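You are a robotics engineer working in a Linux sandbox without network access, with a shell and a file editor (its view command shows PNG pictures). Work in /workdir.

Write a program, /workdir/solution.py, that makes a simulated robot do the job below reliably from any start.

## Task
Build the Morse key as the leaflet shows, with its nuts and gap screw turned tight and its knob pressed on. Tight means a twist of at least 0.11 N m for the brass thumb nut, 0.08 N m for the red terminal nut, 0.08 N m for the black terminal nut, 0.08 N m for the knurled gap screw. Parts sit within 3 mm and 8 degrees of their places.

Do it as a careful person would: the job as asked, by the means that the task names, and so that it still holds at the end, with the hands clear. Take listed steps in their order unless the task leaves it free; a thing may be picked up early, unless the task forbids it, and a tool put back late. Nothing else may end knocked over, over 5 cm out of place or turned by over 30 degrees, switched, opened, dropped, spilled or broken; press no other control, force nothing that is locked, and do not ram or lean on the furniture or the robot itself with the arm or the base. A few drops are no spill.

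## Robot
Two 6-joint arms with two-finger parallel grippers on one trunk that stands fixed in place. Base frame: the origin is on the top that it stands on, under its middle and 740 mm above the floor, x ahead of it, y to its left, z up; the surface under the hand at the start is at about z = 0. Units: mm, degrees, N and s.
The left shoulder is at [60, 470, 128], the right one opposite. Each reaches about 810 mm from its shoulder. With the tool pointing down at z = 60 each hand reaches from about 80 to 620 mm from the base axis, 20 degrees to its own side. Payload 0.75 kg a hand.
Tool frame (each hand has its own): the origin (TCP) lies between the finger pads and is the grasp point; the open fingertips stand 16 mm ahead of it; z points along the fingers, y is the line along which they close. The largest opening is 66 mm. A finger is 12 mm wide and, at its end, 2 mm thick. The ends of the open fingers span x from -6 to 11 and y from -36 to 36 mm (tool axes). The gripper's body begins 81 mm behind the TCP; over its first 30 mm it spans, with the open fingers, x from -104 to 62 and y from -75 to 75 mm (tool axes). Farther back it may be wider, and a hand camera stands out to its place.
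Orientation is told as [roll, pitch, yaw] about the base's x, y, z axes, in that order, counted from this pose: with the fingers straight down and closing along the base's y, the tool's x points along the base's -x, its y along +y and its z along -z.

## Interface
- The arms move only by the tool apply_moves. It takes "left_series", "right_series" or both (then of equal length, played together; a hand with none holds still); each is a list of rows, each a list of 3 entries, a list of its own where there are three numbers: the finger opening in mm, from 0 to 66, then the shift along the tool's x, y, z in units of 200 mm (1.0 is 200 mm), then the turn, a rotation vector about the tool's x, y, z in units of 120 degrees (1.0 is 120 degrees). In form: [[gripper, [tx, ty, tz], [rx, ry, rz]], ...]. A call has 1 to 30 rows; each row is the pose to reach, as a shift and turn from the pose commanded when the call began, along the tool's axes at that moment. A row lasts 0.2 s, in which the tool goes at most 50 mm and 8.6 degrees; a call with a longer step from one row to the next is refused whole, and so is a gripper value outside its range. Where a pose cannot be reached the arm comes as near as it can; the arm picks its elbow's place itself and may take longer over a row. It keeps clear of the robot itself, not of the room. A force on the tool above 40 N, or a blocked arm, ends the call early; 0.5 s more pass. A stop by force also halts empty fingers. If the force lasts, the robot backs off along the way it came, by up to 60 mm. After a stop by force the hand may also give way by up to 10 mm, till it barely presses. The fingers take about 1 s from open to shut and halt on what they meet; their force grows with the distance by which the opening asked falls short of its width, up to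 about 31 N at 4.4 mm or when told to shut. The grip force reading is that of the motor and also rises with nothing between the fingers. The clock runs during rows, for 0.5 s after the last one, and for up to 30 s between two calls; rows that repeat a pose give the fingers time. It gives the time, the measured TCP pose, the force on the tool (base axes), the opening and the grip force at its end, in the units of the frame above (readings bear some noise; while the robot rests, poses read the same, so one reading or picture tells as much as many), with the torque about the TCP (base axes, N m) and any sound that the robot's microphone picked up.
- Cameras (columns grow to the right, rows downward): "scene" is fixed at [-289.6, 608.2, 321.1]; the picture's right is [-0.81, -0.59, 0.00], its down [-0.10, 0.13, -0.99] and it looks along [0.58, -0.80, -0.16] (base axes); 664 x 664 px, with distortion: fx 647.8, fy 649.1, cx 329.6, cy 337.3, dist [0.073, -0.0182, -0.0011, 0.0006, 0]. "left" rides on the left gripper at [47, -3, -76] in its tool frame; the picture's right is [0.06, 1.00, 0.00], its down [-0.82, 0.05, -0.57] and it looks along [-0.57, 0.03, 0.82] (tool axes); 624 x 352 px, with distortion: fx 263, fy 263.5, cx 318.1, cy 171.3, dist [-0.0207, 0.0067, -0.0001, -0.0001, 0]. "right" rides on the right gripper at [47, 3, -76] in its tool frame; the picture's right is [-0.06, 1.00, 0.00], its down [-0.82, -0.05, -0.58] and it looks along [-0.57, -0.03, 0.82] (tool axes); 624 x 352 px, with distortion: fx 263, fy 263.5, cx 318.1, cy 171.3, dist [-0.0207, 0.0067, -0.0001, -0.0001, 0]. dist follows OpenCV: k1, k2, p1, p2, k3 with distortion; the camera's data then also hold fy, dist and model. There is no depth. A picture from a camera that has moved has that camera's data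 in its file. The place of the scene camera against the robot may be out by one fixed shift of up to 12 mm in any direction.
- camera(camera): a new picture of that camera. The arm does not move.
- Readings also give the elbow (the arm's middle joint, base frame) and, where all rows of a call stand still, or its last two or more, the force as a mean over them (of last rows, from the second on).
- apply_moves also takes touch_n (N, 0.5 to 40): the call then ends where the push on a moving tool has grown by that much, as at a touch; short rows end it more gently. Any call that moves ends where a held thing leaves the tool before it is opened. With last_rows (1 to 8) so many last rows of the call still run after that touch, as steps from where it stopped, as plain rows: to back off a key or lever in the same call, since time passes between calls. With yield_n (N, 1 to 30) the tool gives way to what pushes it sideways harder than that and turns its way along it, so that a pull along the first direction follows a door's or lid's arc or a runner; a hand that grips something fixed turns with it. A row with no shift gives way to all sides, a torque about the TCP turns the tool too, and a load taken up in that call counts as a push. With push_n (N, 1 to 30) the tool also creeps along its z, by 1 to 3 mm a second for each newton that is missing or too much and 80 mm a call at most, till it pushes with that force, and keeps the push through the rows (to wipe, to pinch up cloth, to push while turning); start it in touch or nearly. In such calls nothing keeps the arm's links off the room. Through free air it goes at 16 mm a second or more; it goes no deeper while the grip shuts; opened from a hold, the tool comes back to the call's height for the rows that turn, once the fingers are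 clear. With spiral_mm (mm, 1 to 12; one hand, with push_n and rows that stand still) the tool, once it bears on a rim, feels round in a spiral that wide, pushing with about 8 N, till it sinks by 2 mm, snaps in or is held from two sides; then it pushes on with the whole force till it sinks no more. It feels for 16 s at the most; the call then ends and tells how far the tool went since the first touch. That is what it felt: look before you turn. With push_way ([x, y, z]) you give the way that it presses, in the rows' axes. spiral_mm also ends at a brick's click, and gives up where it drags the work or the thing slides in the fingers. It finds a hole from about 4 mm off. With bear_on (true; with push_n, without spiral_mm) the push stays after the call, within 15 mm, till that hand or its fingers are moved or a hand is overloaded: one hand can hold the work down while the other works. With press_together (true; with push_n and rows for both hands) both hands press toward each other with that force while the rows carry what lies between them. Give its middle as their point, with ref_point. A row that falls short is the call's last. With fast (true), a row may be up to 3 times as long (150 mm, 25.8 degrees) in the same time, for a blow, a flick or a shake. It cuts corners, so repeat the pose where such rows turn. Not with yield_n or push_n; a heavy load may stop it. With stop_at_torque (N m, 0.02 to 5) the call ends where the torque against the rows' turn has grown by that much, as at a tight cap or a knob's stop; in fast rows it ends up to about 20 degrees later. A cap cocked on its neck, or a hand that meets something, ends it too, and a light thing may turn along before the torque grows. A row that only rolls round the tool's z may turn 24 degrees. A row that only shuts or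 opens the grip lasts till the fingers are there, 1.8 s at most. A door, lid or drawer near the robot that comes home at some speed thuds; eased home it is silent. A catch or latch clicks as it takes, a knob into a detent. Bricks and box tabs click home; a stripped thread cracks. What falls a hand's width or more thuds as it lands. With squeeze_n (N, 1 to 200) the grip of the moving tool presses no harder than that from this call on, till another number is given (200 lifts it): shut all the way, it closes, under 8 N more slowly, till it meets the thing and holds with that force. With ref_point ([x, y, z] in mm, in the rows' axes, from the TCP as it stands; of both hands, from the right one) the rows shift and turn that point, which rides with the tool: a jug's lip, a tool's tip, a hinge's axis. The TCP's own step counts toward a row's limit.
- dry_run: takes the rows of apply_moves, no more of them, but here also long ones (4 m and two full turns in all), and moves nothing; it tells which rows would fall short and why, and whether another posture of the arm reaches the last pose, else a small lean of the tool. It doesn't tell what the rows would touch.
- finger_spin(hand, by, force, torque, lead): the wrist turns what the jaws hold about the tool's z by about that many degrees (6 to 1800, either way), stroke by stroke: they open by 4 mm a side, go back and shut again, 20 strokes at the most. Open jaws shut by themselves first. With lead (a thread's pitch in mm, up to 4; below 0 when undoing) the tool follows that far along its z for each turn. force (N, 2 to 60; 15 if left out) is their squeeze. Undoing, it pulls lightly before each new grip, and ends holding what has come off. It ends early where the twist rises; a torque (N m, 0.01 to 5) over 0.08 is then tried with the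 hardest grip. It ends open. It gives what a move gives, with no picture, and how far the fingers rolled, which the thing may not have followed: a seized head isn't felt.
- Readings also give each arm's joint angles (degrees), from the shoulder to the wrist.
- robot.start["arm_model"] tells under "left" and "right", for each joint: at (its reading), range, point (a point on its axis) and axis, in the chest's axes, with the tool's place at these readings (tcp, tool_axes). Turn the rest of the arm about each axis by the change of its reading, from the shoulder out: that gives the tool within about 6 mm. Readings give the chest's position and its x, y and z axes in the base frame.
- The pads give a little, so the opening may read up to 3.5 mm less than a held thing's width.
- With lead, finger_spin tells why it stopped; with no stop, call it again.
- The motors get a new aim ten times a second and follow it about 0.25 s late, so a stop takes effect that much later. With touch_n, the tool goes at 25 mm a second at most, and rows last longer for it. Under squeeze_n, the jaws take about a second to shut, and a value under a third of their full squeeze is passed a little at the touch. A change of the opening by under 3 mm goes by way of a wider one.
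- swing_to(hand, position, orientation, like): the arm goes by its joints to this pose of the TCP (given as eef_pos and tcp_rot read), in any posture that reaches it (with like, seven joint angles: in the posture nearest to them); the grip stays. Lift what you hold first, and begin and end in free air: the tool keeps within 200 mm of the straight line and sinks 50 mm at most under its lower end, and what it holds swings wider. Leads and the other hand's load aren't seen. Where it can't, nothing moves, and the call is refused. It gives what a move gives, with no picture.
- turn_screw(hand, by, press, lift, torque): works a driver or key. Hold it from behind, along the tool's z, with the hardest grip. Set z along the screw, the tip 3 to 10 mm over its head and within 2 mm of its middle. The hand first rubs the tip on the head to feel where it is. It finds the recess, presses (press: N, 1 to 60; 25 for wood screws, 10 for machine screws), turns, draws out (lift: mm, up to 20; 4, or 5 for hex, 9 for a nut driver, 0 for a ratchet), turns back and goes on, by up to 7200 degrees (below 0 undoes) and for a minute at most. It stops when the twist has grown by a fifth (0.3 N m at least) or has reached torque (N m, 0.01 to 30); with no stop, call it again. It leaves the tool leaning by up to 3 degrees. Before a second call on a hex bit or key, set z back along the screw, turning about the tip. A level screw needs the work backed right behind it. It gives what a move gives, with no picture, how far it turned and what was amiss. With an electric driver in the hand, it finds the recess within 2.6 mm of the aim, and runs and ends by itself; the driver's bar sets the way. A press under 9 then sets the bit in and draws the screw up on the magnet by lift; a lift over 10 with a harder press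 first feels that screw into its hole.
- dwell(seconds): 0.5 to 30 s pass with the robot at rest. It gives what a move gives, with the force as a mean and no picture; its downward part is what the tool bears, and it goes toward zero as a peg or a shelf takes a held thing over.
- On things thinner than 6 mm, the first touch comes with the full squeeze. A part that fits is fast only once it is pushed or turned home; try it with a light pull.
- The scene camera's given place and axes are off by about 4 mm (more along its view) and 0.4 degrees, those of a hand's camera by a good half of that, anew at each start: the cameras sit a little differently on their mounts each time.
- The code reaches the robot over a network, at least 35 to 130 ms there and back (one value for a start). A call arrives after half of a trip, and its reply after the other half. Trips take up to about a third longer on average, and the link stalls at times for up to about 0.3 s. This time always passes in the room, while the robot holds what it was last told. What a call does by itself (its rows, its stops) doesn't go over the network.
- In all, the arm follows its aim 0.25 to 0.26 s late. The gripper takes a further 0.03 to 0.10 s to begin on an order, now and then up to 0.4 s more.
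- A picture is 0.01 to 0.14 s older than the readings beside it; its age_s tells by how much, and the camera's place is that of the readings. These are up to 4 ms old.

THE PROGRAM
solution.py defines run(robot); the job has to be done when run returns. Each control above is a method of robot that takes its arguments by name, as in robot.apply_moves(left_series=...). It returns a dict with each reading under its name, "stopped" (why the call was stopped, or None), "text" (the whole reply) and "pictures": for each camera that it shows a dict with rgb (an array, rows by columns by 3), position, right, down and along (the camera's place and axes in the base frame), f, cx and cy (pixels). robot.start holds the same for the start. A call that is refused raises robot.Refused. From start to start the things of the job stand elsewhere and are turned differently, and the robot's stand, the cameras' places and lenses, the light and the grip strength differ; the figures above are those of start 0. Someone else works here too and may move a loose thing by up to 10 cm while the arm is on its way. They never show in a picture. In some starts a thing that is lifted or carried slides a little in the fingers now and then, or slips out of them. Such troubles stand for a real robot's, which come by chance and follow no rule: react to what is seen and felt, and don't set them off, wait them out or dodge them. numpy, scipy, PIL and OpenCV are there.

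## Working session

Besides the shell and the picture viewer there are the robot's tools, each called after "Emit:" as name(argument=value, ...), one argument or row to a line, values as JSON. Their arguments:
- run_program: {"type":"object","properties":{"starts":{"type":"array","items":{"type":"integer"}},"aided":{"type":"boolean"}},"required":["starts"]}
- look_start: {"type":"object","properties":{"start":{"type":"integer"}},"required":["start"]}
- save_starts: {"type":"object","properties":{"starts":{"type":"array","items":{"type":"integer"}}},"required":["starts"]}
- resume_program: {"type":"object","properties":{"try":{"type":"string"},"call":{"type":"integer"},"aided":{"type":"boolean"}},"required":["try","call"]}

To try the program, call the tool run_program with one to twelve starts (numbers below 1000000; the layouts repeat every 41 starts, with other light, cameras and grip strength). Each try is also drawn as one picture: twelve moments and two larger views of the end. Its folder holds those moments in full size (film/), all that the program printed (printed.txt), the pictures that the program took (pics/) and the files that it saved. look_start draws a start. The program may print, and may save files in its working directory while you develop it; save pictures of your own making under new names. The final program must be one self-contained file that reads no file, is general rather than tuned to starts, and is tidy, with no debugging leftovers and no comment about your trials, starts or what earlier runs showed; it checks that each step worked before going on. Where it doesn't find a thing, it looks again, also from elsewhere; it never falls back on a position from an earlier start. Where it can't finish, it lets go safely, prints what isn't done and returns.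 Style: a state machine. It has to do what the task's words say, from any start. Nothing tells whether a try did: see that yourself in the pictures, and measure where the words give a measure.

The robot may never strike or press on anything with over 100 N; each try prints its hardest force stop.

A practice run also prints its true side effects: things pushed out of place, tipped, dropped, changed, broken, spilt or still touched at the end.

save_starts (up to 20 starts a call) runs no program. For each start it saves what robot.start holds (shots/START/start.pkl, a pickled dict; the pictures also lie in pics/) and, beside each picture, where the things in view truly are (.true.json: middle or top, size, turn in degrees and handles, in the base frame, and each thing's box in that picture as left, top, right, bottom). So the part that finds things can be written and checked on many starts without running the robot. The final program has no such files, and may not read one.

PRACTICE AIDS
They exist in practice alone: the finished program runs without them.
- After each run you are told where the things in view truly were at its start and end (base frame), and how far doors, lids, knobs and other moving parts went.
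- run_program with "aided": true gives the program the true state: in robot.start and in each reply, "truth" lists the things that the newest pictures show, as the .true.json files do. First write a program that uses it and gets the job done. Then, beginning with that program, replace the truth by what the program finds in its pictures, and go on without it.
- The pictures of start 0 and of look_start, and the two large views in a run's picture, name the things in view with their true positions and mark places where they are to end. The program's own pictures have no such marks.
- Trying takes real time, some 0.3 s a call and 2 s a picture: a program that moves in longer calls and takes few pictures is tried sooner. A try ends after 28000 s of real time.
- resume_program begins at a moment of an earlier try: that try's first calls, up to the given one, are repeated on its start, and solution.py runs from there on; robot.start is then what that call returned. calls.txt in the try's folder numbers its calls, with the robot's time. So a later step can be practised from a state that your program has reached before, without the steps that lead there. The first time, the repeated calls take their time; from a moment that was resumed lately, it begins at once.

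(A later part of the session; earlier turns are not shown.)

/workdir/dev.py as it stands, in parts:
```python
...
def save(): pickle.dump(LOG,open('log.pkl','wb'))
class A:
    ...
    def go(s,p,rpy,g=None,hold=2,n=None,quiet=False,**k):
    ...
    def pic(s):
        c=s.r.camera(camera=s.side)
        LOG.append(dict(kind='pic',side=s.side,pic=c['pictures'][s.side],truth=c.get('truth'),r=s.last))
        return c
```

```bash
cd /workdir; python3 -c "import matplotlib; print(matplotlib.__version__)"; pip list 2>/dev/null | head -50; python3 - <<'E'
import pickle,numpy as np
np.set_printoptions(precision=1,suppress=True,linewidth=160)
L=pickle.load(open('runs/005_start0/log.pkl','rb'))
for e in L[2::2]:
    r=e['r'];print(e['p']-[349,-80,130],np.array(r['right_eef_pos'])-[349,-80,130],r['right_tcp_rot'],np.array(r['right_mean force']),r['right_joint angles'])
E
```

```text
[1.5 0.  0. ] [ 1.2 -3.5  1.1] [-0.3, 0.1, 0.1] [-7.  -9.3 -1.4] [53.2, 26.4, 0.0, 71.1, -0.1, 82.8, 53.1]
[4.5 0.  0. ] [ 3.1 -1.7 -0.2] [-0.2, 0.0, 0.0] [ -8.4 -10.6  -3. ] [53.1, 27.0, 0.0, 70.4, -0.1, 82.8, 53.1]
[7.5 0.  0. ] [ 6.9 -1.3  0.1] [-0.1, -0.1, -0.1] [ -8.7 -11.4  -3.1] [52.7, 27.4, 0.0, 69.7, -0.1, 82.9, 52.8]
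[7.5 0.  0. ] [ 7.9 -1.6 -0.1] [-0.1, -0.1, -0.1] [-6.1 -7.7 -2.1] [52.6, 27.5, 0.0, 69.6, -0.1, 82.9, 52.7]
[4.5 0.  0. ] [ 7.2 -1.3 -0.2] [-0.1, -0.1, 0.0] [5.  5.6 2.9] [52.7, 27.5, 0.0, 69.7, -0.1, 82.9, 52.7]
[1.5 0.  0. ] [ 3.9 -0.7 -3.4] [-0.3, 0.1, 0.0] [6.3 8.5 3. ] [53.1, 27.4, 0.0, 70.3, -0.1, 82.6, 53.1]
[-1.5  0.   0. ] [ 0.1  0.2 -5.8] [-0.5, 0.2, 0.0] [7.7 9.8 2.5] [53.5, 27.4, 0.0, 70.8, -0.1, 82.3, 53.5]
[-4.5  0.   0. ] [-2.7  0.3 -8.4] [-0.8, 0.4, 0.0] [ 9.2 12.4  1.8] [53.8, 27.4, 0.0, 71.4, -0.1, 82.1, 53.7]
[-7.5  0.   0. ] [-4.1  0.2 -9. ] [-0.9, 0.5, 0.0] [10.3 13.2  0.8] [53.9, 27.2, 0.0, 71.7, -0.1, 82.0, 53.8]
[-7.5  0.   0. ] [-6.3 -0.6 -8.7] [-0.9, 0.5, 0.0] [ 6.2  8.4 -0.2] [54.1, 26.8, 0.0, 72.4, -0.1, 81.9, 54.0]
[-4.5  0.   0. ] [-5.3 -1.2 -8.2] [-0.9, 0.5, 0.0] [-0.3 -0.2 -3.6] [53.9, 26.8, 0.0, 72.3, -0.1, 81.9, 53.9]
[-1.5  0.   0. ] [-3.  -1.3 -5.8] [-0.6, 0.3, 0.0] [-4.7 -5.7 -4.6] [53.7, 26.8, 0.0, 71.9, -0.1, 82.0, 53.7]
[0.  1.5 0. ] [-0.6 -0.9 -2.2] [-0.3, 0.1, 0.0] [-6.  -9.  -3.6] [53.5, 26.8, 0.0, 71.2, -0.1, 82.3, 53.5]
[0.  4.5 0. ] [-0.3  2.7 -0.6] [-0.1, -0.1, 0.0] [ -8.2 -11.5  -3.4] [53.7, 27.2, 0.0, 70.2, -0.1, 82.7, 53.6]
[0.  7.5 0. ] [ 0.   5.3 -0.1] [-0.1, -0.1, 0.0] [ -8.1 -11.8  -2.8] [53.8, 27.7, 0.0, 69.3, -0.1, 83.1, 53.8]
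[0.  7.5 0. ] [0.5 6.6 0.2] [-0.1, -0.1, 0.0] [-1.4 -2.1  0.5] [53.9, 28.0, 0.0, 68.8, -0.1, 83.3, 53.9]
[0.  4.5 0. ] [ 0.8  5.7 -1.6] [-0.2, 0.0, 0.0] [4.9 7.6 3.1] [53.8, 28.0, 0.0, 69.1, -0.1, 83.1, 53.8]
[0.  1.5 0. ] [ 1.5  2.2 -5.8] [-0.6, 0.3, -0.1] [ 7.7 10.8  2.5] [53.5, 27.9, 0.0, 70.0, -0.1, 82.8, 53.5]
[ 0.  -1.5  0. ] [ 0.9 -0.7 -9.1] [-1.0, 0.6, -0.1] [10.1 14.5  1.4] [53.4, 27.8, 0.0, 70.8, -0.1, 82.5, 53.4]
[ 0.  -4.5  0. ] [ 2.1 -2.4 -8.9] [-0.9, 0.5, -0.1] [ 9.4 13.4  1.1] [53.1, 27.6, 0.0, 71.2, -0.1, 82.3, 53.2]
[ 0.  -7.5  0. ] [ 0.8 -6.5 -8.9] [-0.9, 0.6, -0.1] [10.5 13.7  1.2] [53.0, 26.8, 0.0, 72.4, -0.1, 81.9, 53.0]
[ 0.  -7.5  0. ] [ 0.3 -6.9 -9.1] [-0.9, 0.5, -0.1] [ 6.5  9.1 -1.1] [53.0, 26.6, 0.0, 72.7, -0.1, 81.7, 53.0]
[ 0.  -4.5  0. ] [ 1.4 -5.9 -6.3] [-0.6, 0.3, -0.1] [-4.  -5.1 -4.5] [53.0, 26.6, 0.0, 72.3, -0.1, 81.9, 53.0]
[ 0.  -1.5  0. ] [ 2.2 -3.6 -2.2] [-0.2, 0.0, 0.0] [-6.4 -9.2 -3.8] [53.0, 26.6, 0.0, 71.4, -0.1, 82.2, 53.0]
[0.  0.  1.5] [ 1.3 -1.5  0.4] [-0.1, -0.1, 0.0] [-3.9 -5.8 -2.2] [53.3, 26.6, 0.0, 70.9, -0.1, 82.5, 53.2]
[0.  0.  4.5] [ 1.2 -1.7  2.5] [-0.2, 0.0, 0.0] [-7.5 -9.8 -3.8] [53.3, 26.6, 0.0, 70.5, -0.1, 83.1, 53.2]
[0.  0.  7.5] [ 1.  -1.9  4.1] [-0.4, 0.1, 0.0] [-6.2 -8.2 -4.2] [53.3, 26.7, 0.0, 70.2, -0.1, 83.6, 53.2]
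[0.  0.  7.5] [ 1.  -1.8  5.5] [-0.4, 0.1, 0.0] [-4.5 -6.5 -2.5] [53.3, 26.7, 0.0, 69.9, -0.1, 83.8, 53.2]
[0.  0.  4.5] [ 1.6 -0.7  5.3] [-0.1, -0.1, 0.0] [0.7 0.6 1.6] [53.3, 26.7, 0.0, 69.9, -0.1, 83.5, 53.3]
[0.  0.  1.5] [2.2 0.3 4.4] [0.2, -0.3, 0.0] [2.9 3.8 4. ] [53.3, 26.7, 0.0, 70.0, -0.1, 83.0, 53.3]
[ 0.   0.  -1.5] [1.  0.2 0. ] [0.1, -0.2, 0.0] [3.8 4.1 3.9] [53.4, 26.7, 0.0, 70.8, -0.1, 82.3, 53.4]
[ 0.   0.  -4.5] [ 1.2  0.3 -1.9] [0.2, -0.3, 0.0] [3.1 3.6 3.8] [53.4, 26.7, 0.0, 71.2, -0.1, 81.8, 53.4]
[ 0.   0.  -7.5] [ 1.2  0.4 -4.6] [0.2, -0.3, 0.0] [-0.1 -0.2  3.1] [53.4, 26.8, 0.0, 71.6, -0.1, 81.3, 53.4]
[ 0.   0.  -7.5] [ 1.3  0.5 -5.5] [0.2, -0.3, 0.0] [-1.3 -2.   0.8] [53.4, 26.8, 0.0, 71.7, -0.1, 81.1, 53.4]
[ 0.   0.  -4.5] [ 0.3 -0.8 -5.7] [-0.1, -0.1, 0.0] [-3.3 -4.6 -1.5] [53.4, 26.9, 0.0, 71.7, -0.1, 81.5, 53.4]
[ 0.   0.  -1.5] [ 0.1 -0.8 -4.6] [-0.3, 0.1, 0.0] [-5.4 -6.7 -3.1] [53.4, 26.9, 0.0, 71.5, -0.1, 82.0, 53.4]Traceback (most recent call last):
  File "<string>", line 1, in <module>
    import matplotlib; print(matplotlib.__version__)
    ^^^^^^^^^^^^^^^^^
ModuleNotFoundError: No module named 'matplotlib'
```

```bash
cd /workdir; cat > solution.py <<'E'
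import sys; sys.path.insert(0,'/workdir')
from dev import *
def run(robot):
    t=time.time()
    L=A(robot,'left');R=A(robot,'right')
    pickle.dump(robot.start,open('start.pkl','wb'))
    L.go([300,350,250],[0,0,0])
    R.go([150,-250,150],[0,0,0])
    for g in (66,45,30,19,12,0):
        R.go([120,-220,70],[0,0,180*0],g=g,hold=6,quiet=True);R.pic()
    R.go([200,-200,150],[0,0,0],g=66)
    for p,o in [([370,-60,200],[0,0,0]),([400,-60,130],[0,0,0]),([380,-110,110],[0,0,0]),([380,-10,115],[0,0,0]),([330,-60,120],[0,-20,0]),([290,-60,90],[0,-45,0]),
        ([380,-40,140],[0,0,45]),([350,-20,130],[0,0,90]),([350,-90,110],[0,0,90]),([350,-140,100],[0,-30,90]),([320,-30,140],[0,0,135]),([310,-60,140],[0,0,170]),
        ([380,-60,140],[0,0,80]),([380,-60,140],[0,0,0]),([380,-90,140],[0,0,-45]),([350,-90,130],[0,0,-90]),([350,-40,115],[0,0,-90]),([400,-150,160],[0,0,0]),([470,-230,110],[0,0,0]),([490,-90,100],[0,-10,30])]:
        R.go(p,o);R.pic()
    R.go([330,-300,250],[0,0,0])
    for p,o in [([370,40,200],[0,0,0]),([380,0,120],[0,0,0]),([340,0,110],[0,-20,-45]),([340,-20,120],[0,0,-90]),([340,30,90],[0,-30,-90]),([440,120,90],[0,0,0]),([420,100,90],[0,0,-90]),([380,60,150],[0,0,-45])]:
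        L.go(p,o);L.pic()
    save();print(time.time()-t)
E
```

```text
(no output)
```

Emit:
run_program(
  starts=[0,1],
  aided=true,
)

```text
start 0: the program ran to its end; ended at 92 s after 72 calls; force stops 0; side effects: none; picture: runs/006_start0/film.png
truly, at the start (base frame, mm): contact stud middle [217.0, -4.0, 16.0], turned -116.0 degrees; coil spring middle [353.0, 84.0, 16.0], turned -118.0 degrees; key lever middle [484.0, -64.0, 32.0], turned -90.0 degrees; bearing bridge middle [419.0, 126.0, 22.0], turned -90.0 degrees; finger disc middle [444.0, -239.0, 21.0], turned -90.0 degrees; brass thumb nut middle [200.0, -172.0, 9.0], turned 78.0 degrees; brass thumb nut middle [128.0, -58.0, 7.0], turned 174.0 degrees; knurled gap screw middle [397.0, -237.0, 25.0], turned -43.0 degrees; key knob middle [518.0, -260.0, 23.0], turned -104.0 degrees; red terminal nut middle [549.0, -126.0, 9.0], turned -91.0 degrees; black terminal nut middle [267.0, -15.0, 18.0], turned -167.0 degrees; key base middle [349.0, -60.0, 43.0], turned -90.0 degrees; green work board middle [374.0, -64.0, 14.0], turned -90.0 degrees; green t-shirt middle [329.0, -518.0, 42.0]; morse key leaflet middle [664.0, -69.0, 133.0], turned -89.0 degrees; orange t-shirt middle [278.0, 398.0, 51.0]
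truly, at the end (base frame, mm): contact stud middle [217.0, -4.0, 16.0], turned -116.0 degrees; coil spring middle [353.0, 84.0, 16.0], turned -118.0 degrees; key lever middle [484.0, -64.0, 32.0], turned -90.0 degrees; bearing bridge middle [419.0, 126.0, 22.0], turned -90.0 degrees; finger disc middle [444.0, -239.0, 21.0], turned -90.0 degrees; brass thumb nut middle [200.0, -172.0, 9.0], turned 78.0 degrees; brass thumb nut middle [128.0, -58.0, 7.0], turned 174.0 degrees; knurled gap screw middle [397.0, -237.0, 25.0], turned -43.0 degrees; key knob middle [518.0, -260.0, 23.0], turned -104.0 degrees; red terminal nut middle [549.0, -126.0, 9.0], turned -91.0 degrees; black terminal nut middle [267.0, -15.0, 18.0], turned -167.0 degrees; key base middle [349.0, -60.0, 43.0], turned -90.0 degrees; green work board middle [374.0, -64.0, 14.0], turned -90.0 degrees; green t-shirt middle [329.0, -518.0, 42.0]; morse key leaflet middle [664.0, -69.0, 133.0], turned -89.0 degrees; orange t-shirt middle [278.0, 398.0, 51.0]
9 4.5] [ 0.2 -0.4 -0.1] [1.54, 1.98, 4.0] 
r [ 380. -110.  110.] [0, 0, 0] err [ 1.7 -1.1 -8.5] [-1.   0.7 -0.2] [10.31, 11.5, 0.28] 
r [380. -10. 115.] [0, 0, 0] err [-0.3 -0.9 -1. ] [-0.3  0.   0.1] [-10.81, -15.52, -3.96] 
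r [330. -60. 120.] [0, -20, 0] err [ 0.7  1.7 -7.7] [-1.5  0.3  0.7] [6.14, 12.94, -0.05] 
r [290. -60.  90.] [0, -45, 0] err [1.1 3.  0.7] [ 0.1 -0.2  0. ] [1.19, 4.72, 1.5] 
r [380. -40. 140.] [0, 0, 45] err [ 0.2 -0.2 -0.6] [-0.4  0.3 -0.1] [-9.94, -12.99, -3.76] 
r [350. -20. 130.] [0, 0, 90] err [ 2.1 -0.7 -3.2] [ 0.1  0.5 -0.4] [2.47, 3.47, 1.08] 
r [350. -90. 110.] [0, 0, 90] err [-0.6  0.5 -9.3] [ 0.6  1.1 -0.2] [9.18, 12.4, 0.13] 
r [ 350. -140.  100.] [0, -30, 90] err [ 0.6  0.5 -5. ] [0.7 0.8 0. ] [9.06, 6.91, -0.96] 
r [320. -30. 140.] [0, 0, 135] err [ 0.4 -2.8  0.1] [ 0.1  0.2 -0.2] [-7.24, -12.74, -3.28] 
r [310. -60. 140.] [0, 0, 170] err [-0.3  2.  -9. ] [ 1.1 -0.1 -0.1] [8.75, 14.91, 1.72] 
r [380. -60. 140.] [0, 0, 80] err [-0.1 -1.5 -2.1] [-0.1  0.5  0.3] [-10.33, -13.15, -4.14] 
r [380. -60. 140.] [0, 0, 0] err [ 0.9 -0.1 -1. ] [-0.3 -0.2  0.2] [-1.97, -2.38, -0.39] 
r [380. -90. 140.] [0, 0, -45] err [-0.6  2.2 -9.3] [-1.1 -0.3  0.2] [12.06, 14.3, 1.73] 
r [350. -90. 130.] [0, 0, -90] err [ 2.3 -0.3 -9.5] [-0.6 -1.2  0.3] [10.37, 13.36, 1.25] 
r [350. -40. 115.] [0, 0, -90] err [-0.8 -4.3 -0.1] [ 0.  -0.5  0.4] [-8.29, -12.22, -3.04] 
r [ 400. -150.  160.] [0, 0, 0] err [ 0.7  2.4 -8.6] [-0.5  0.4 -0.1] [11.8, 11.13, 1.06] 
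r [ 470. -230.  110.] [0, 0, 0] err [ 0.6 -1.9  3.8] [ 0.3 -0.6 -0.1] [1.76, 1.34, 4.35] 
r [490. -90. 100.] [0, -10, 30] err [ 0.9  0.5 -2.4] [ 0.1  0.5 -0.1] [-10.14, -9.33, -1.85] 
r [ 330. -300.  250.] [0, 0, 0] err [3.8 1.6 0.8] [-0.1  0.2  0.3] [7.96, 4.83, 3.3] 
l [370.  40. 200.] [0, 0, 0] err [0.8 0.4 4.7] [-0.3  0.2 -0.2] [-8.71, 12.14, -5.7] 
l [380.   0. 120.] [0, 0, 0] err [ 2.1 -1.7  6.4] [-0.2  0.2 -0.1] [-5.61, 8.69, -0.8] 
l [340.   0. 110.] [0, -20, -45] err [ 0.5 -0.9 -7.8] [ 0.2  1.  -0.1] [7.34, -13.26, -0.37] 
l [340. -20. 120.] [0, 0, -90] err [-0.6  0.5  2.5] [0.  0.  0.4] [-9.31, 16.27, -3.91] 
l [340.  30.  90.] [0, -30, -90] err [ 0.9  0.8 -4.8] [-0.6  0.8  0. ] [7.95, -9.78, -2.16] 
l [440. 120.  90.] [0, 0, 0] err [-0.4 -0.3  2.7] [-0.6  0.2 -0.4] [-10.01, 9.33, -1.57] 
l [420. 100.  90.] [0, 0, -90] err [1.1 0.8 0.4] [-0.1 -0.2  0.3] [-1.75, 1.92, -0.25] 
l [380.  60. 150.] [0, 0, -45] err [ 1.   1.  -5.6] [-0.2  0.4 -0.4] [-3.59, 4.85, -4.53] 
136.67178583145142

start 1: the program ran to its end; ended at 94 s after 72 calls; force stops 0; side effects: none; picture: runs/006_start1/film.png
truly, at the start (base frame, mm): contact stud middle [192.0, 5.0, 7.0], turned 95.0 degrees; coil spring middle [268.0, 46.0, 16.0], turned -117.0 degrees; key lever middle [484.0, -64.0, 32.0], turned -90.0 degrees; bearing bridge middle [419.0, 126.0, 22.0], turned -90.0 degrees; finger disc middle [444.0, -239.0, 21.0], turned -90.0 degrees; brass thumb nut middle [495.0, 37.0, 16.0], turned 80.0 degrees; brass thumb nut middle [195.0, 42.0, 7.0], turned -128.0 degrees; knurled gap screw middle [219.0, -134.0, 25.0], turned -110.0 degrees; key knob middle [156.0, -143.0, 14.0], turned -180.0 degrees; red terminal nut middle [443.0, -287.0,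 18.0], turned -7.0 degrees; black terminal nut middle [417.0, -338.0, 18.0], turned 102.0 degrees; key base middle [349.0, -60.0, 43.0], turned -90.0 degrees; green work board middle [374.0, -64.0, 14.0], turned -90.0 degrees; green t-shirt middle [329.0, -518.0, 42.0]; morse key leaflet middle [657.0, -89.0, 133.0], turned -89.0 degrees; orange t-shirt middle [278.0, 398.0, 51.0]
truly, at the end (base frame, mm): contact stud middle [192.0, 5.0, 7.0], turned 95.0 degrees; coil spring middle [268.0, 46.0, 16.0], turned -117.0 degrees; key lever middle [484.0, -64.0, 32.0], turned -90.0 degrees; bearing bridge middle [419.0, 126.0, 22.0], turned -90.0 degrees; finger disc middle [444.0, -239.0, 21.0], turned -90.0 degrees; brass thumb nut middle [495.0, 37.0, 16.0], turned 80.0 degrees; brass thumb nut middle [195.0, 42.0, 7.0], turned -128.0 degrees; knurled gap screw middle [219.0, -134.0, 25.0], turned -110.0 degrees; red terminal nut middle [443.0, -287.0, 18.0], turned -7.0 degrees; black terminal nut middle [417.0, -338.0, 18.0], turned 102.0 degrees; key base middle [349.0, -60.0, 43.0], turned -90.0 degrees; green work board middle [374.0, -64.0, 14.0], turned -90.0 degrees; green t-shirt middle [329.0, -518.0, 42.0]; morse key leaflet middle [657.0, -89.0, 133.0], turned -89.0 degrees; orange t-shirt middle [278.0, 398.0, 51.0]; folded blue t-shirt middle [582.0, 387.0, 29.0], turned -89.0 degrees
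0.1 -0.3 -0.1] [1.58, 2.21, 3.94] 
r [ 380. -110.  110.] [0, 0, 0] err [ 0.  -0.4 -8.6] [-1.   0.7 -0.1] [9.21, 10.69, 0.01] 
r [380. -10. 115.] [0, 0, 0] err [ 0.9 -1.1  0.1] [-0.2  0.   0.1] [-10.47, -14.51, -3.6] 
r [330. -60. 120.] [0, -20, 0] err [  1.8   0.2 -10. ] [-1.3  0.4  0.6] [5.93, 11.41, -0.13] 
r [290. -60.  90.] [0, -45, 0] err [1.9 0.9 1.3] [ 0.  -0.3  0.1] [0.5, 3.28, 1.56] 
r [380. -40. 140.] [0, 0, 45] err [-0.7 -0.1 -1.8] [-0.5  0.3  0. ] [-8.5, -12.57, -3.59] 
r [350. -20. 130.] [0, 0, 90] err [ 2.2 -0.4 -3.2] [-0.1  0.7 -0.4] [5.31, 8.32, 3.36] 
r [350. -90. 110.] [0, 0, 90] err [ 2.  -0.7 -8.7] [ 0.6  1.3 -0.2] [8.82, 11.51, 0.36] 
r [ 350. -140.  100.] [0, -30, 90] err [ 0.2  1.6 -6.4] [ 0.7  0.5 -0.1] [8.1, 6.84, -1.35] 
r [320. -30. 140.] [0, 0, 135] err [-1.5 -1.6 -2. ] [ 0.2  0.2 -0.3] [-7.08, -11.65, -3.23] 
r [310. -60. 140.] [0, 0, 170] err [ 0.6  1.4 -9.3] [ 1.4 -0.1  0.2] [7.91, 13.6, 1.33] 
r [380. -60. 140.] [0, 0, 80] err [-1.4  0.6 -0.3] [0.1 0.6 0.3] [-9.98, -12.73, -4.15] 
r [380. -60. 140.] [0, 0, 0] err [-0.3  0.9 -0.9] [-0.4  0.1  0.4] [-7.03, -9.06, -2.66] 
r [380. -90. 140.] [0, 0, -45] err [ -0.1   2.  -10.2] [-1.3 -0.5  0.3] [10.51, 12.98, 0.99] 
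r [350. -90. 130.] [0, 0, -90] err [ 2.7 -0.8 -9.7] [-0.8 -1.   0.3] [9.73, 12.05, 1.03] 
r [350. -40. 115.] [0, 0, -90] err [-0.8 -1.5 -0.5] [ 0.  -0.5  0.2] [-7.93, -11.41, -2.54] 
r [ 400. -150.  160.] [0, 0, 0] err [-0.3  1.5 -8.8] [-0.7  0.9 -0.1] [7.38, 7.18, -0.7] 
r [ 470. -230.  110.] [0, 0, 0] err [ 0.9 -0.4  2.9] [ 0.3  0.  -0.3] [1.76, 0.92, 3.77] 
r [490. -90. 100.] [0, -10, 30] err [-2.6  0.5 -1.9] [-0.1  0.5  0. ] [-11.99, -10.23, -2.31] 
r [ 330. -300.  250.] [0, 0, 0] err [ 2.6  2.6 -2.6] [-0.3  0.3  0.2] [7.22, 4.33, 3.14] 
l [370.  40. 200.] [0, 0, 0] err [ 0.6 -1.1  6.4] [-1.  -0.2 -0.2] [-4.56, 6.71, -2.24] 
l [380.   0. 120.] [0, 0, 0] err [-1.3  0.4  4.2] [-0.1  0.4 -0.2] [-8.96, 13.27, -2.61] 
l [340.   0. 110.] [0, -20, -45] err [-0.2  0.3 -9.8] [-0.1  1.1  0.4] [6.95, -11.86, -1.31] 
l [340. -20. 120.] [0, 0, -90] err [0.7 0.5 3.3] [ 0.2 -0.4  0.2] [-8.5, 14.88, -3.16] 
l [340.  30.  90.] [0, -30, -90] err [-0.9 -0.2 -7.3] [-0.7  0.6  0. ] [6.93, -8.81, -2.25] 
l [440. 120.  90.] [0, 0, 0] err [-2.  -1.1  2.3] [-0.4  0.2 -0.3] [-8.76, 8.37, -1.01] 
l [420. 100.  90.] [0, 0, -90] err [0.1 0.7 0.8] [-0.2 -0.5  0.2] [-1.27, 1.45, -0.42] 
l [380.  60. 150.] [0, 0, -45] err [ 0.4  1.7 -1.7] [-0.1  0.4 -0.1] [-5.39, 7.48, -3.9] 
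136.48468470573425
```

```bash
cd /workdir; cat > viz.py <<'E'
import cv2,pickle,numpy as np
def pics(run): return [e for e in pickle.load(open(f'/workdir/runs/{run}/log.pkl','rb')) if e['kind']=='pic']
def sheet(ims,cols=2,name='a',fx=1,labels=None):
    ims=[np.ascontiguousarray(i) for i in ims]
    if fx!=1: ims=[cv2.resize(i,None,fx=fx,fy=fx,interpolation=cv2.INTER_CUBIC if fx>1 else cv2.INTER_AREA) for i in ims]
    else: ims=[i.copy() for i in ims]
    if labels is not None:
        for i,l in zip(ims,labels): cv2.putText(i,str(l),(4,14),0,.5,(255,255,0),1,cv2.LINE_AA)
    h=max(i.shape[0] for i in ims);w=max(i.shape[1] for i in ims)
    ims=[np.pad(i,((0,h-i.shape[0]),(0,w-i.shape[1]),(0,0))) for i in ims]
    while len(ims)%cols: ims.append(ims[0]*0)
    cv2.imwrite(f'/workdir/pics/{name}.png',np.vstack([np.hstack(ims[i:i+cols]) for i in range(0,len(ims),cols)])[...,::-1])
E
python3 - <<'E'
from viz import *
P=pics('006_start0')
sheet([e['pic']['rgb'] for e in P[:6]],2,'a',labels=range(6))
sheet([e['pic']['rgb'] for e in P[6:18]],3,'b',labels=range(6,18))
E
```

```text
(no output)
```

View /workdir/pics/a.png

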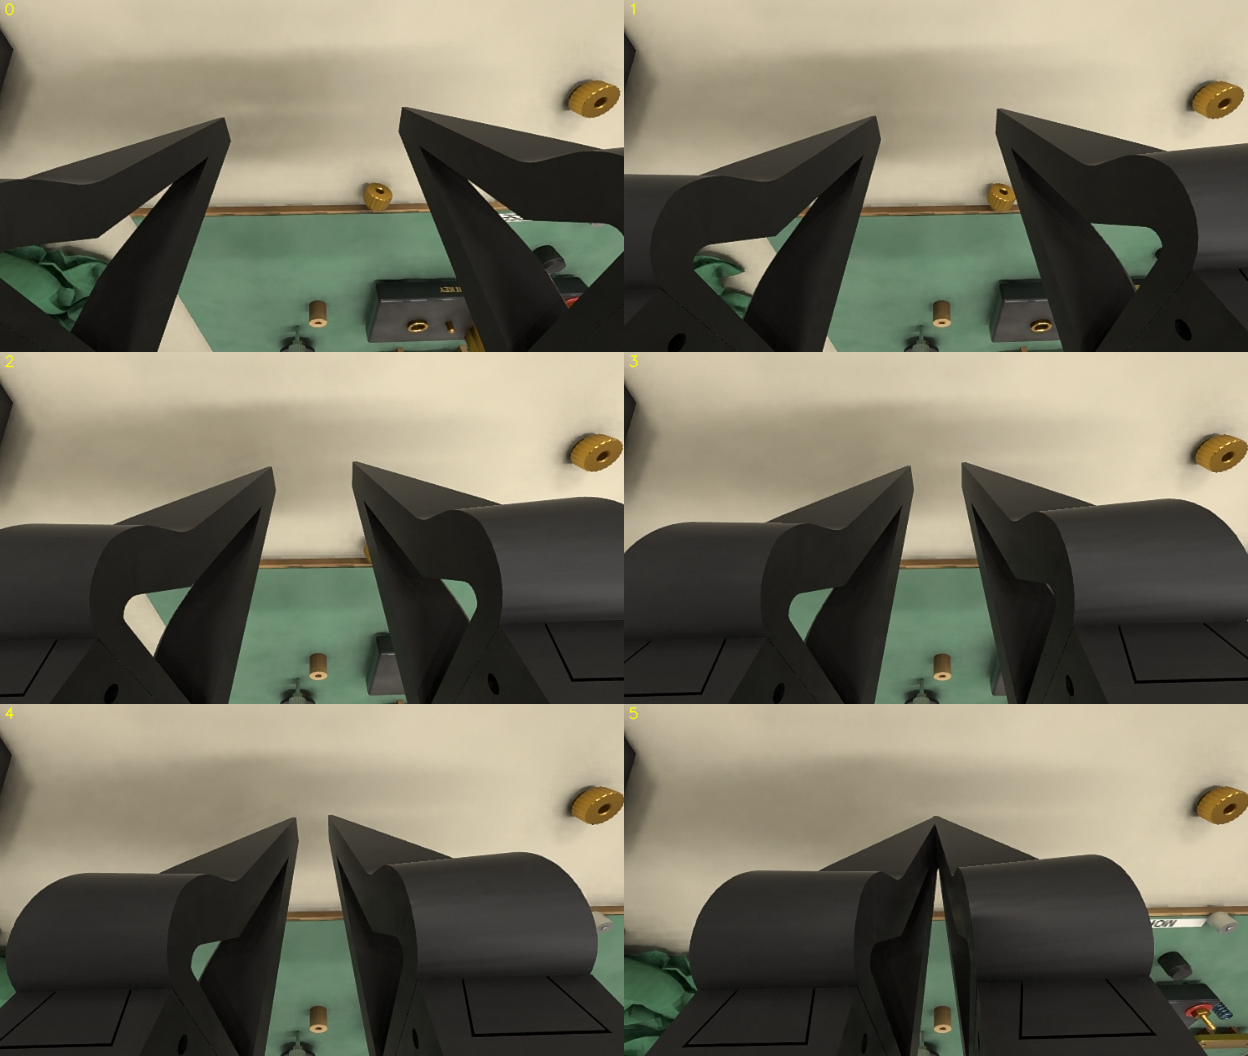

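View /workdir/pics/b.png

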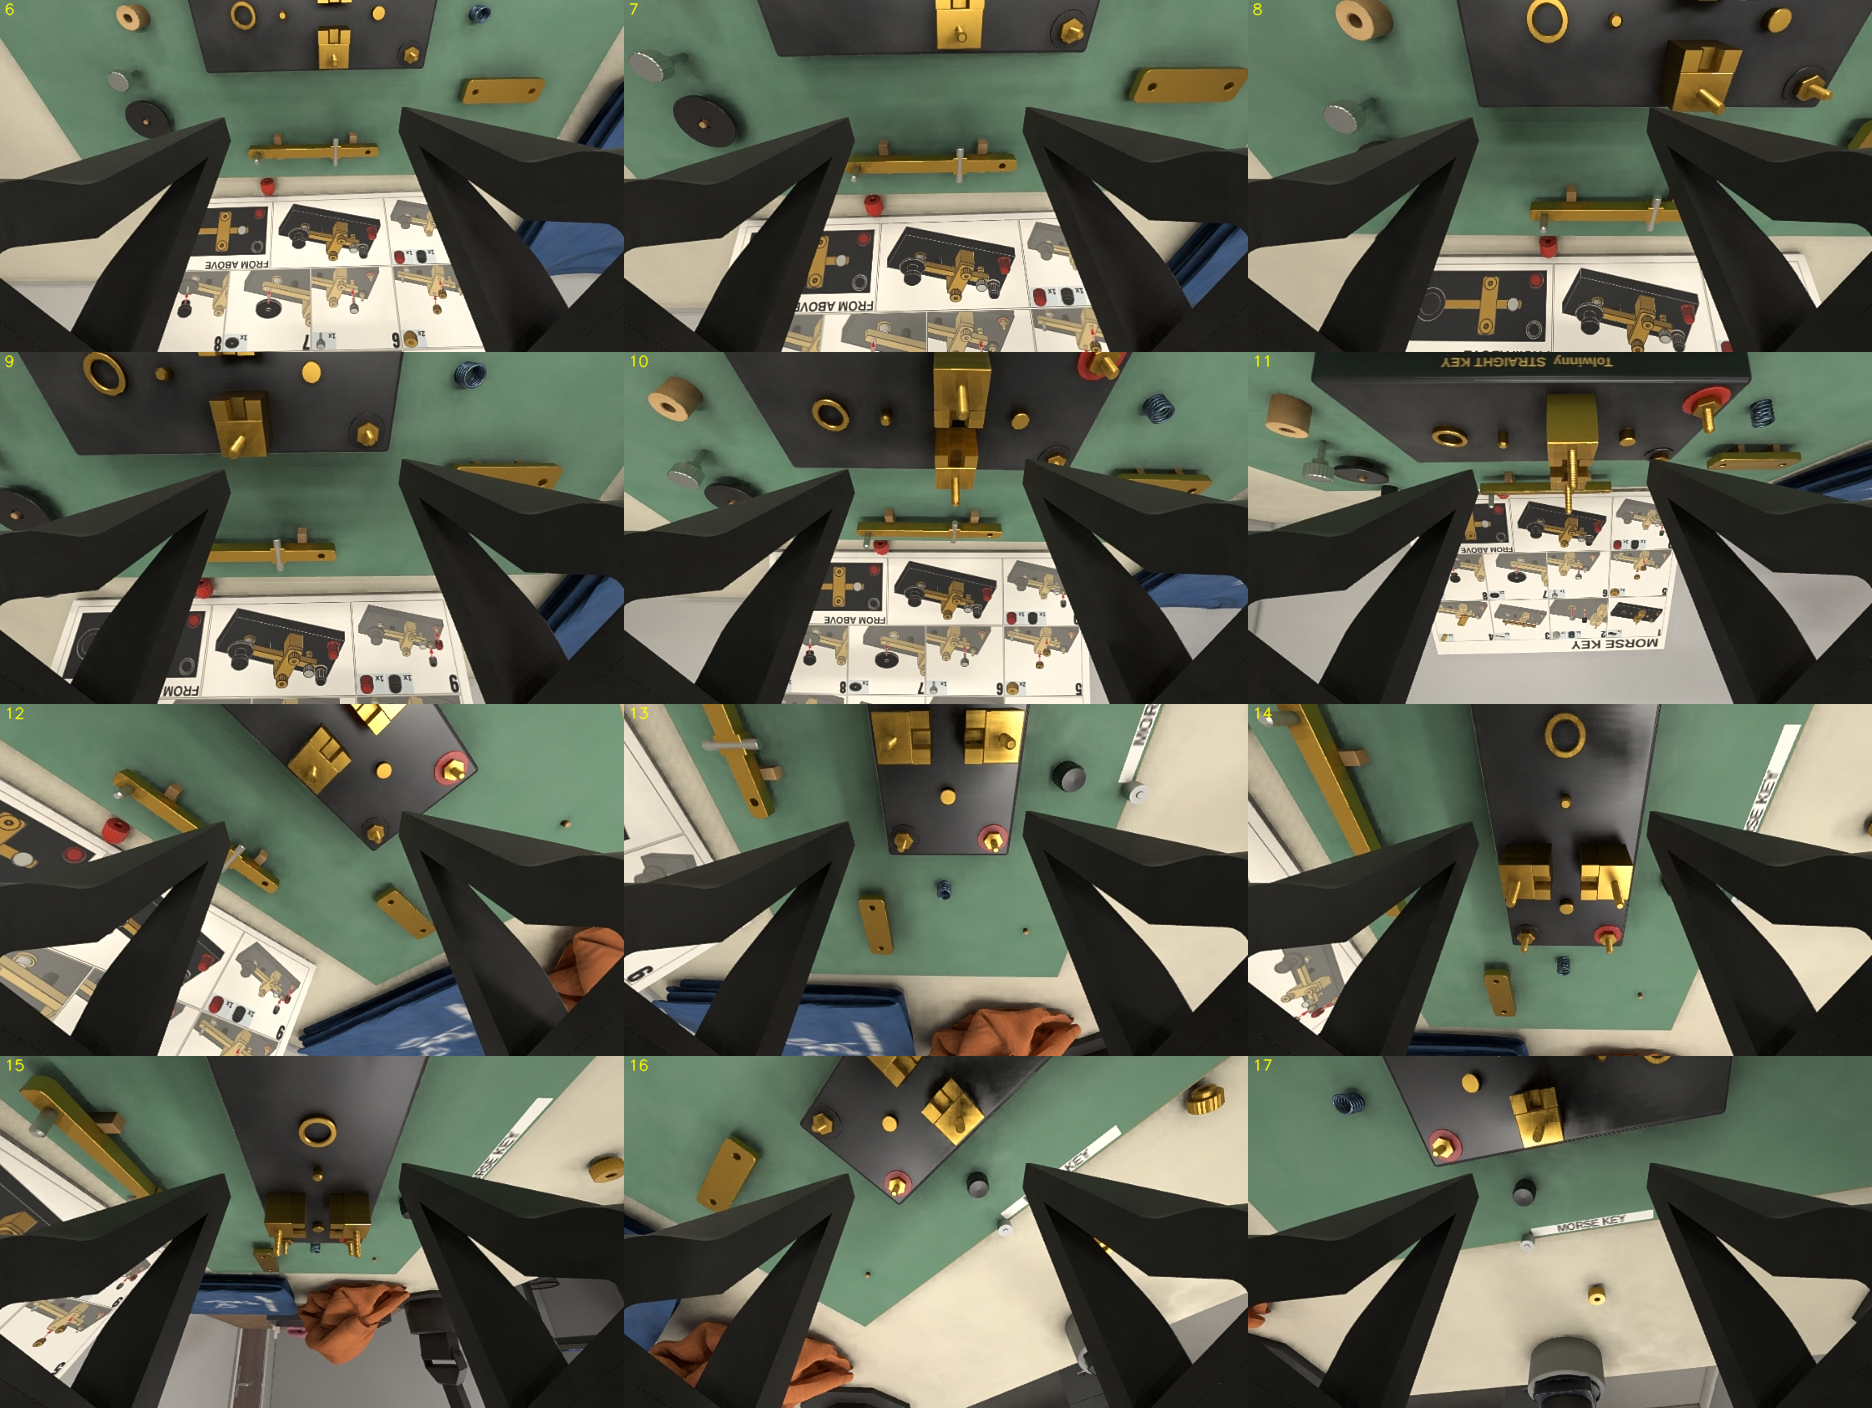

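```bash
cd /workdir; python3 - <<'E'
from viz import *
ims=[]
for s in [1,2,3,4,5,6,7,8,9,10,11,12,13,14,15,18,19,20,21,26,27,30,36,37,82,41,42,40]:
    d=pickle.load(open(f'shots/{s}/start.pkl','rb'))
    ims.append(d['pictures']['left' if s%2 and s!=27 else 'right']['rgb'][:240])
sheet(ims,4,'a',fx=0.7)
E
```

```text
(no output)
```

View /workdir/pics/a.png

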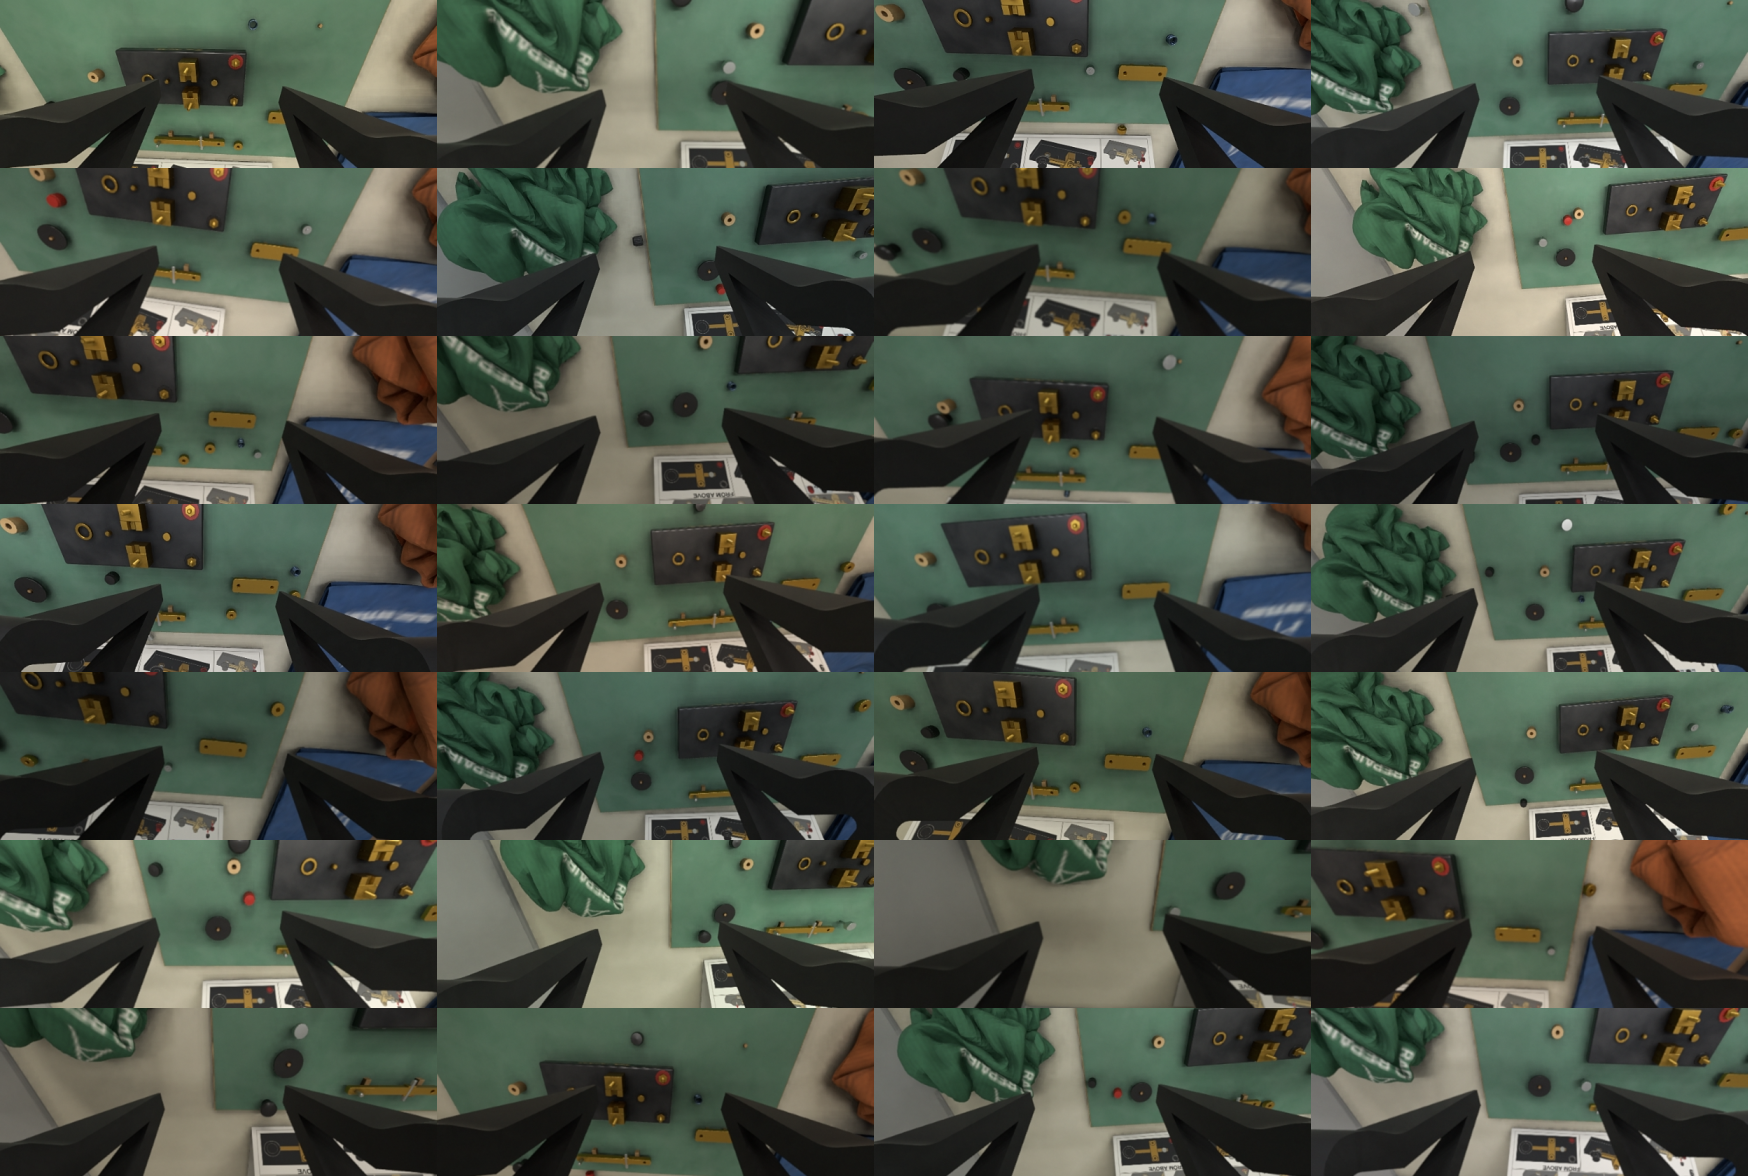

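```bash
cd /workdir; python3 - <<'E'
from viz import *
P=pics('006_start0')
g=lambda i,x,y:((P[i]['pic']['rgb'][y:y+130,x:x+200]/255.)**.7*255).astype(np.uint8)
sheet([g(8,400,0),g(14,225,125),g(11,270,0),g(15,220,95),g(29,200,60),g(30,200,0)],2,'a',fx=4)
E
```

```text
(no output)
```

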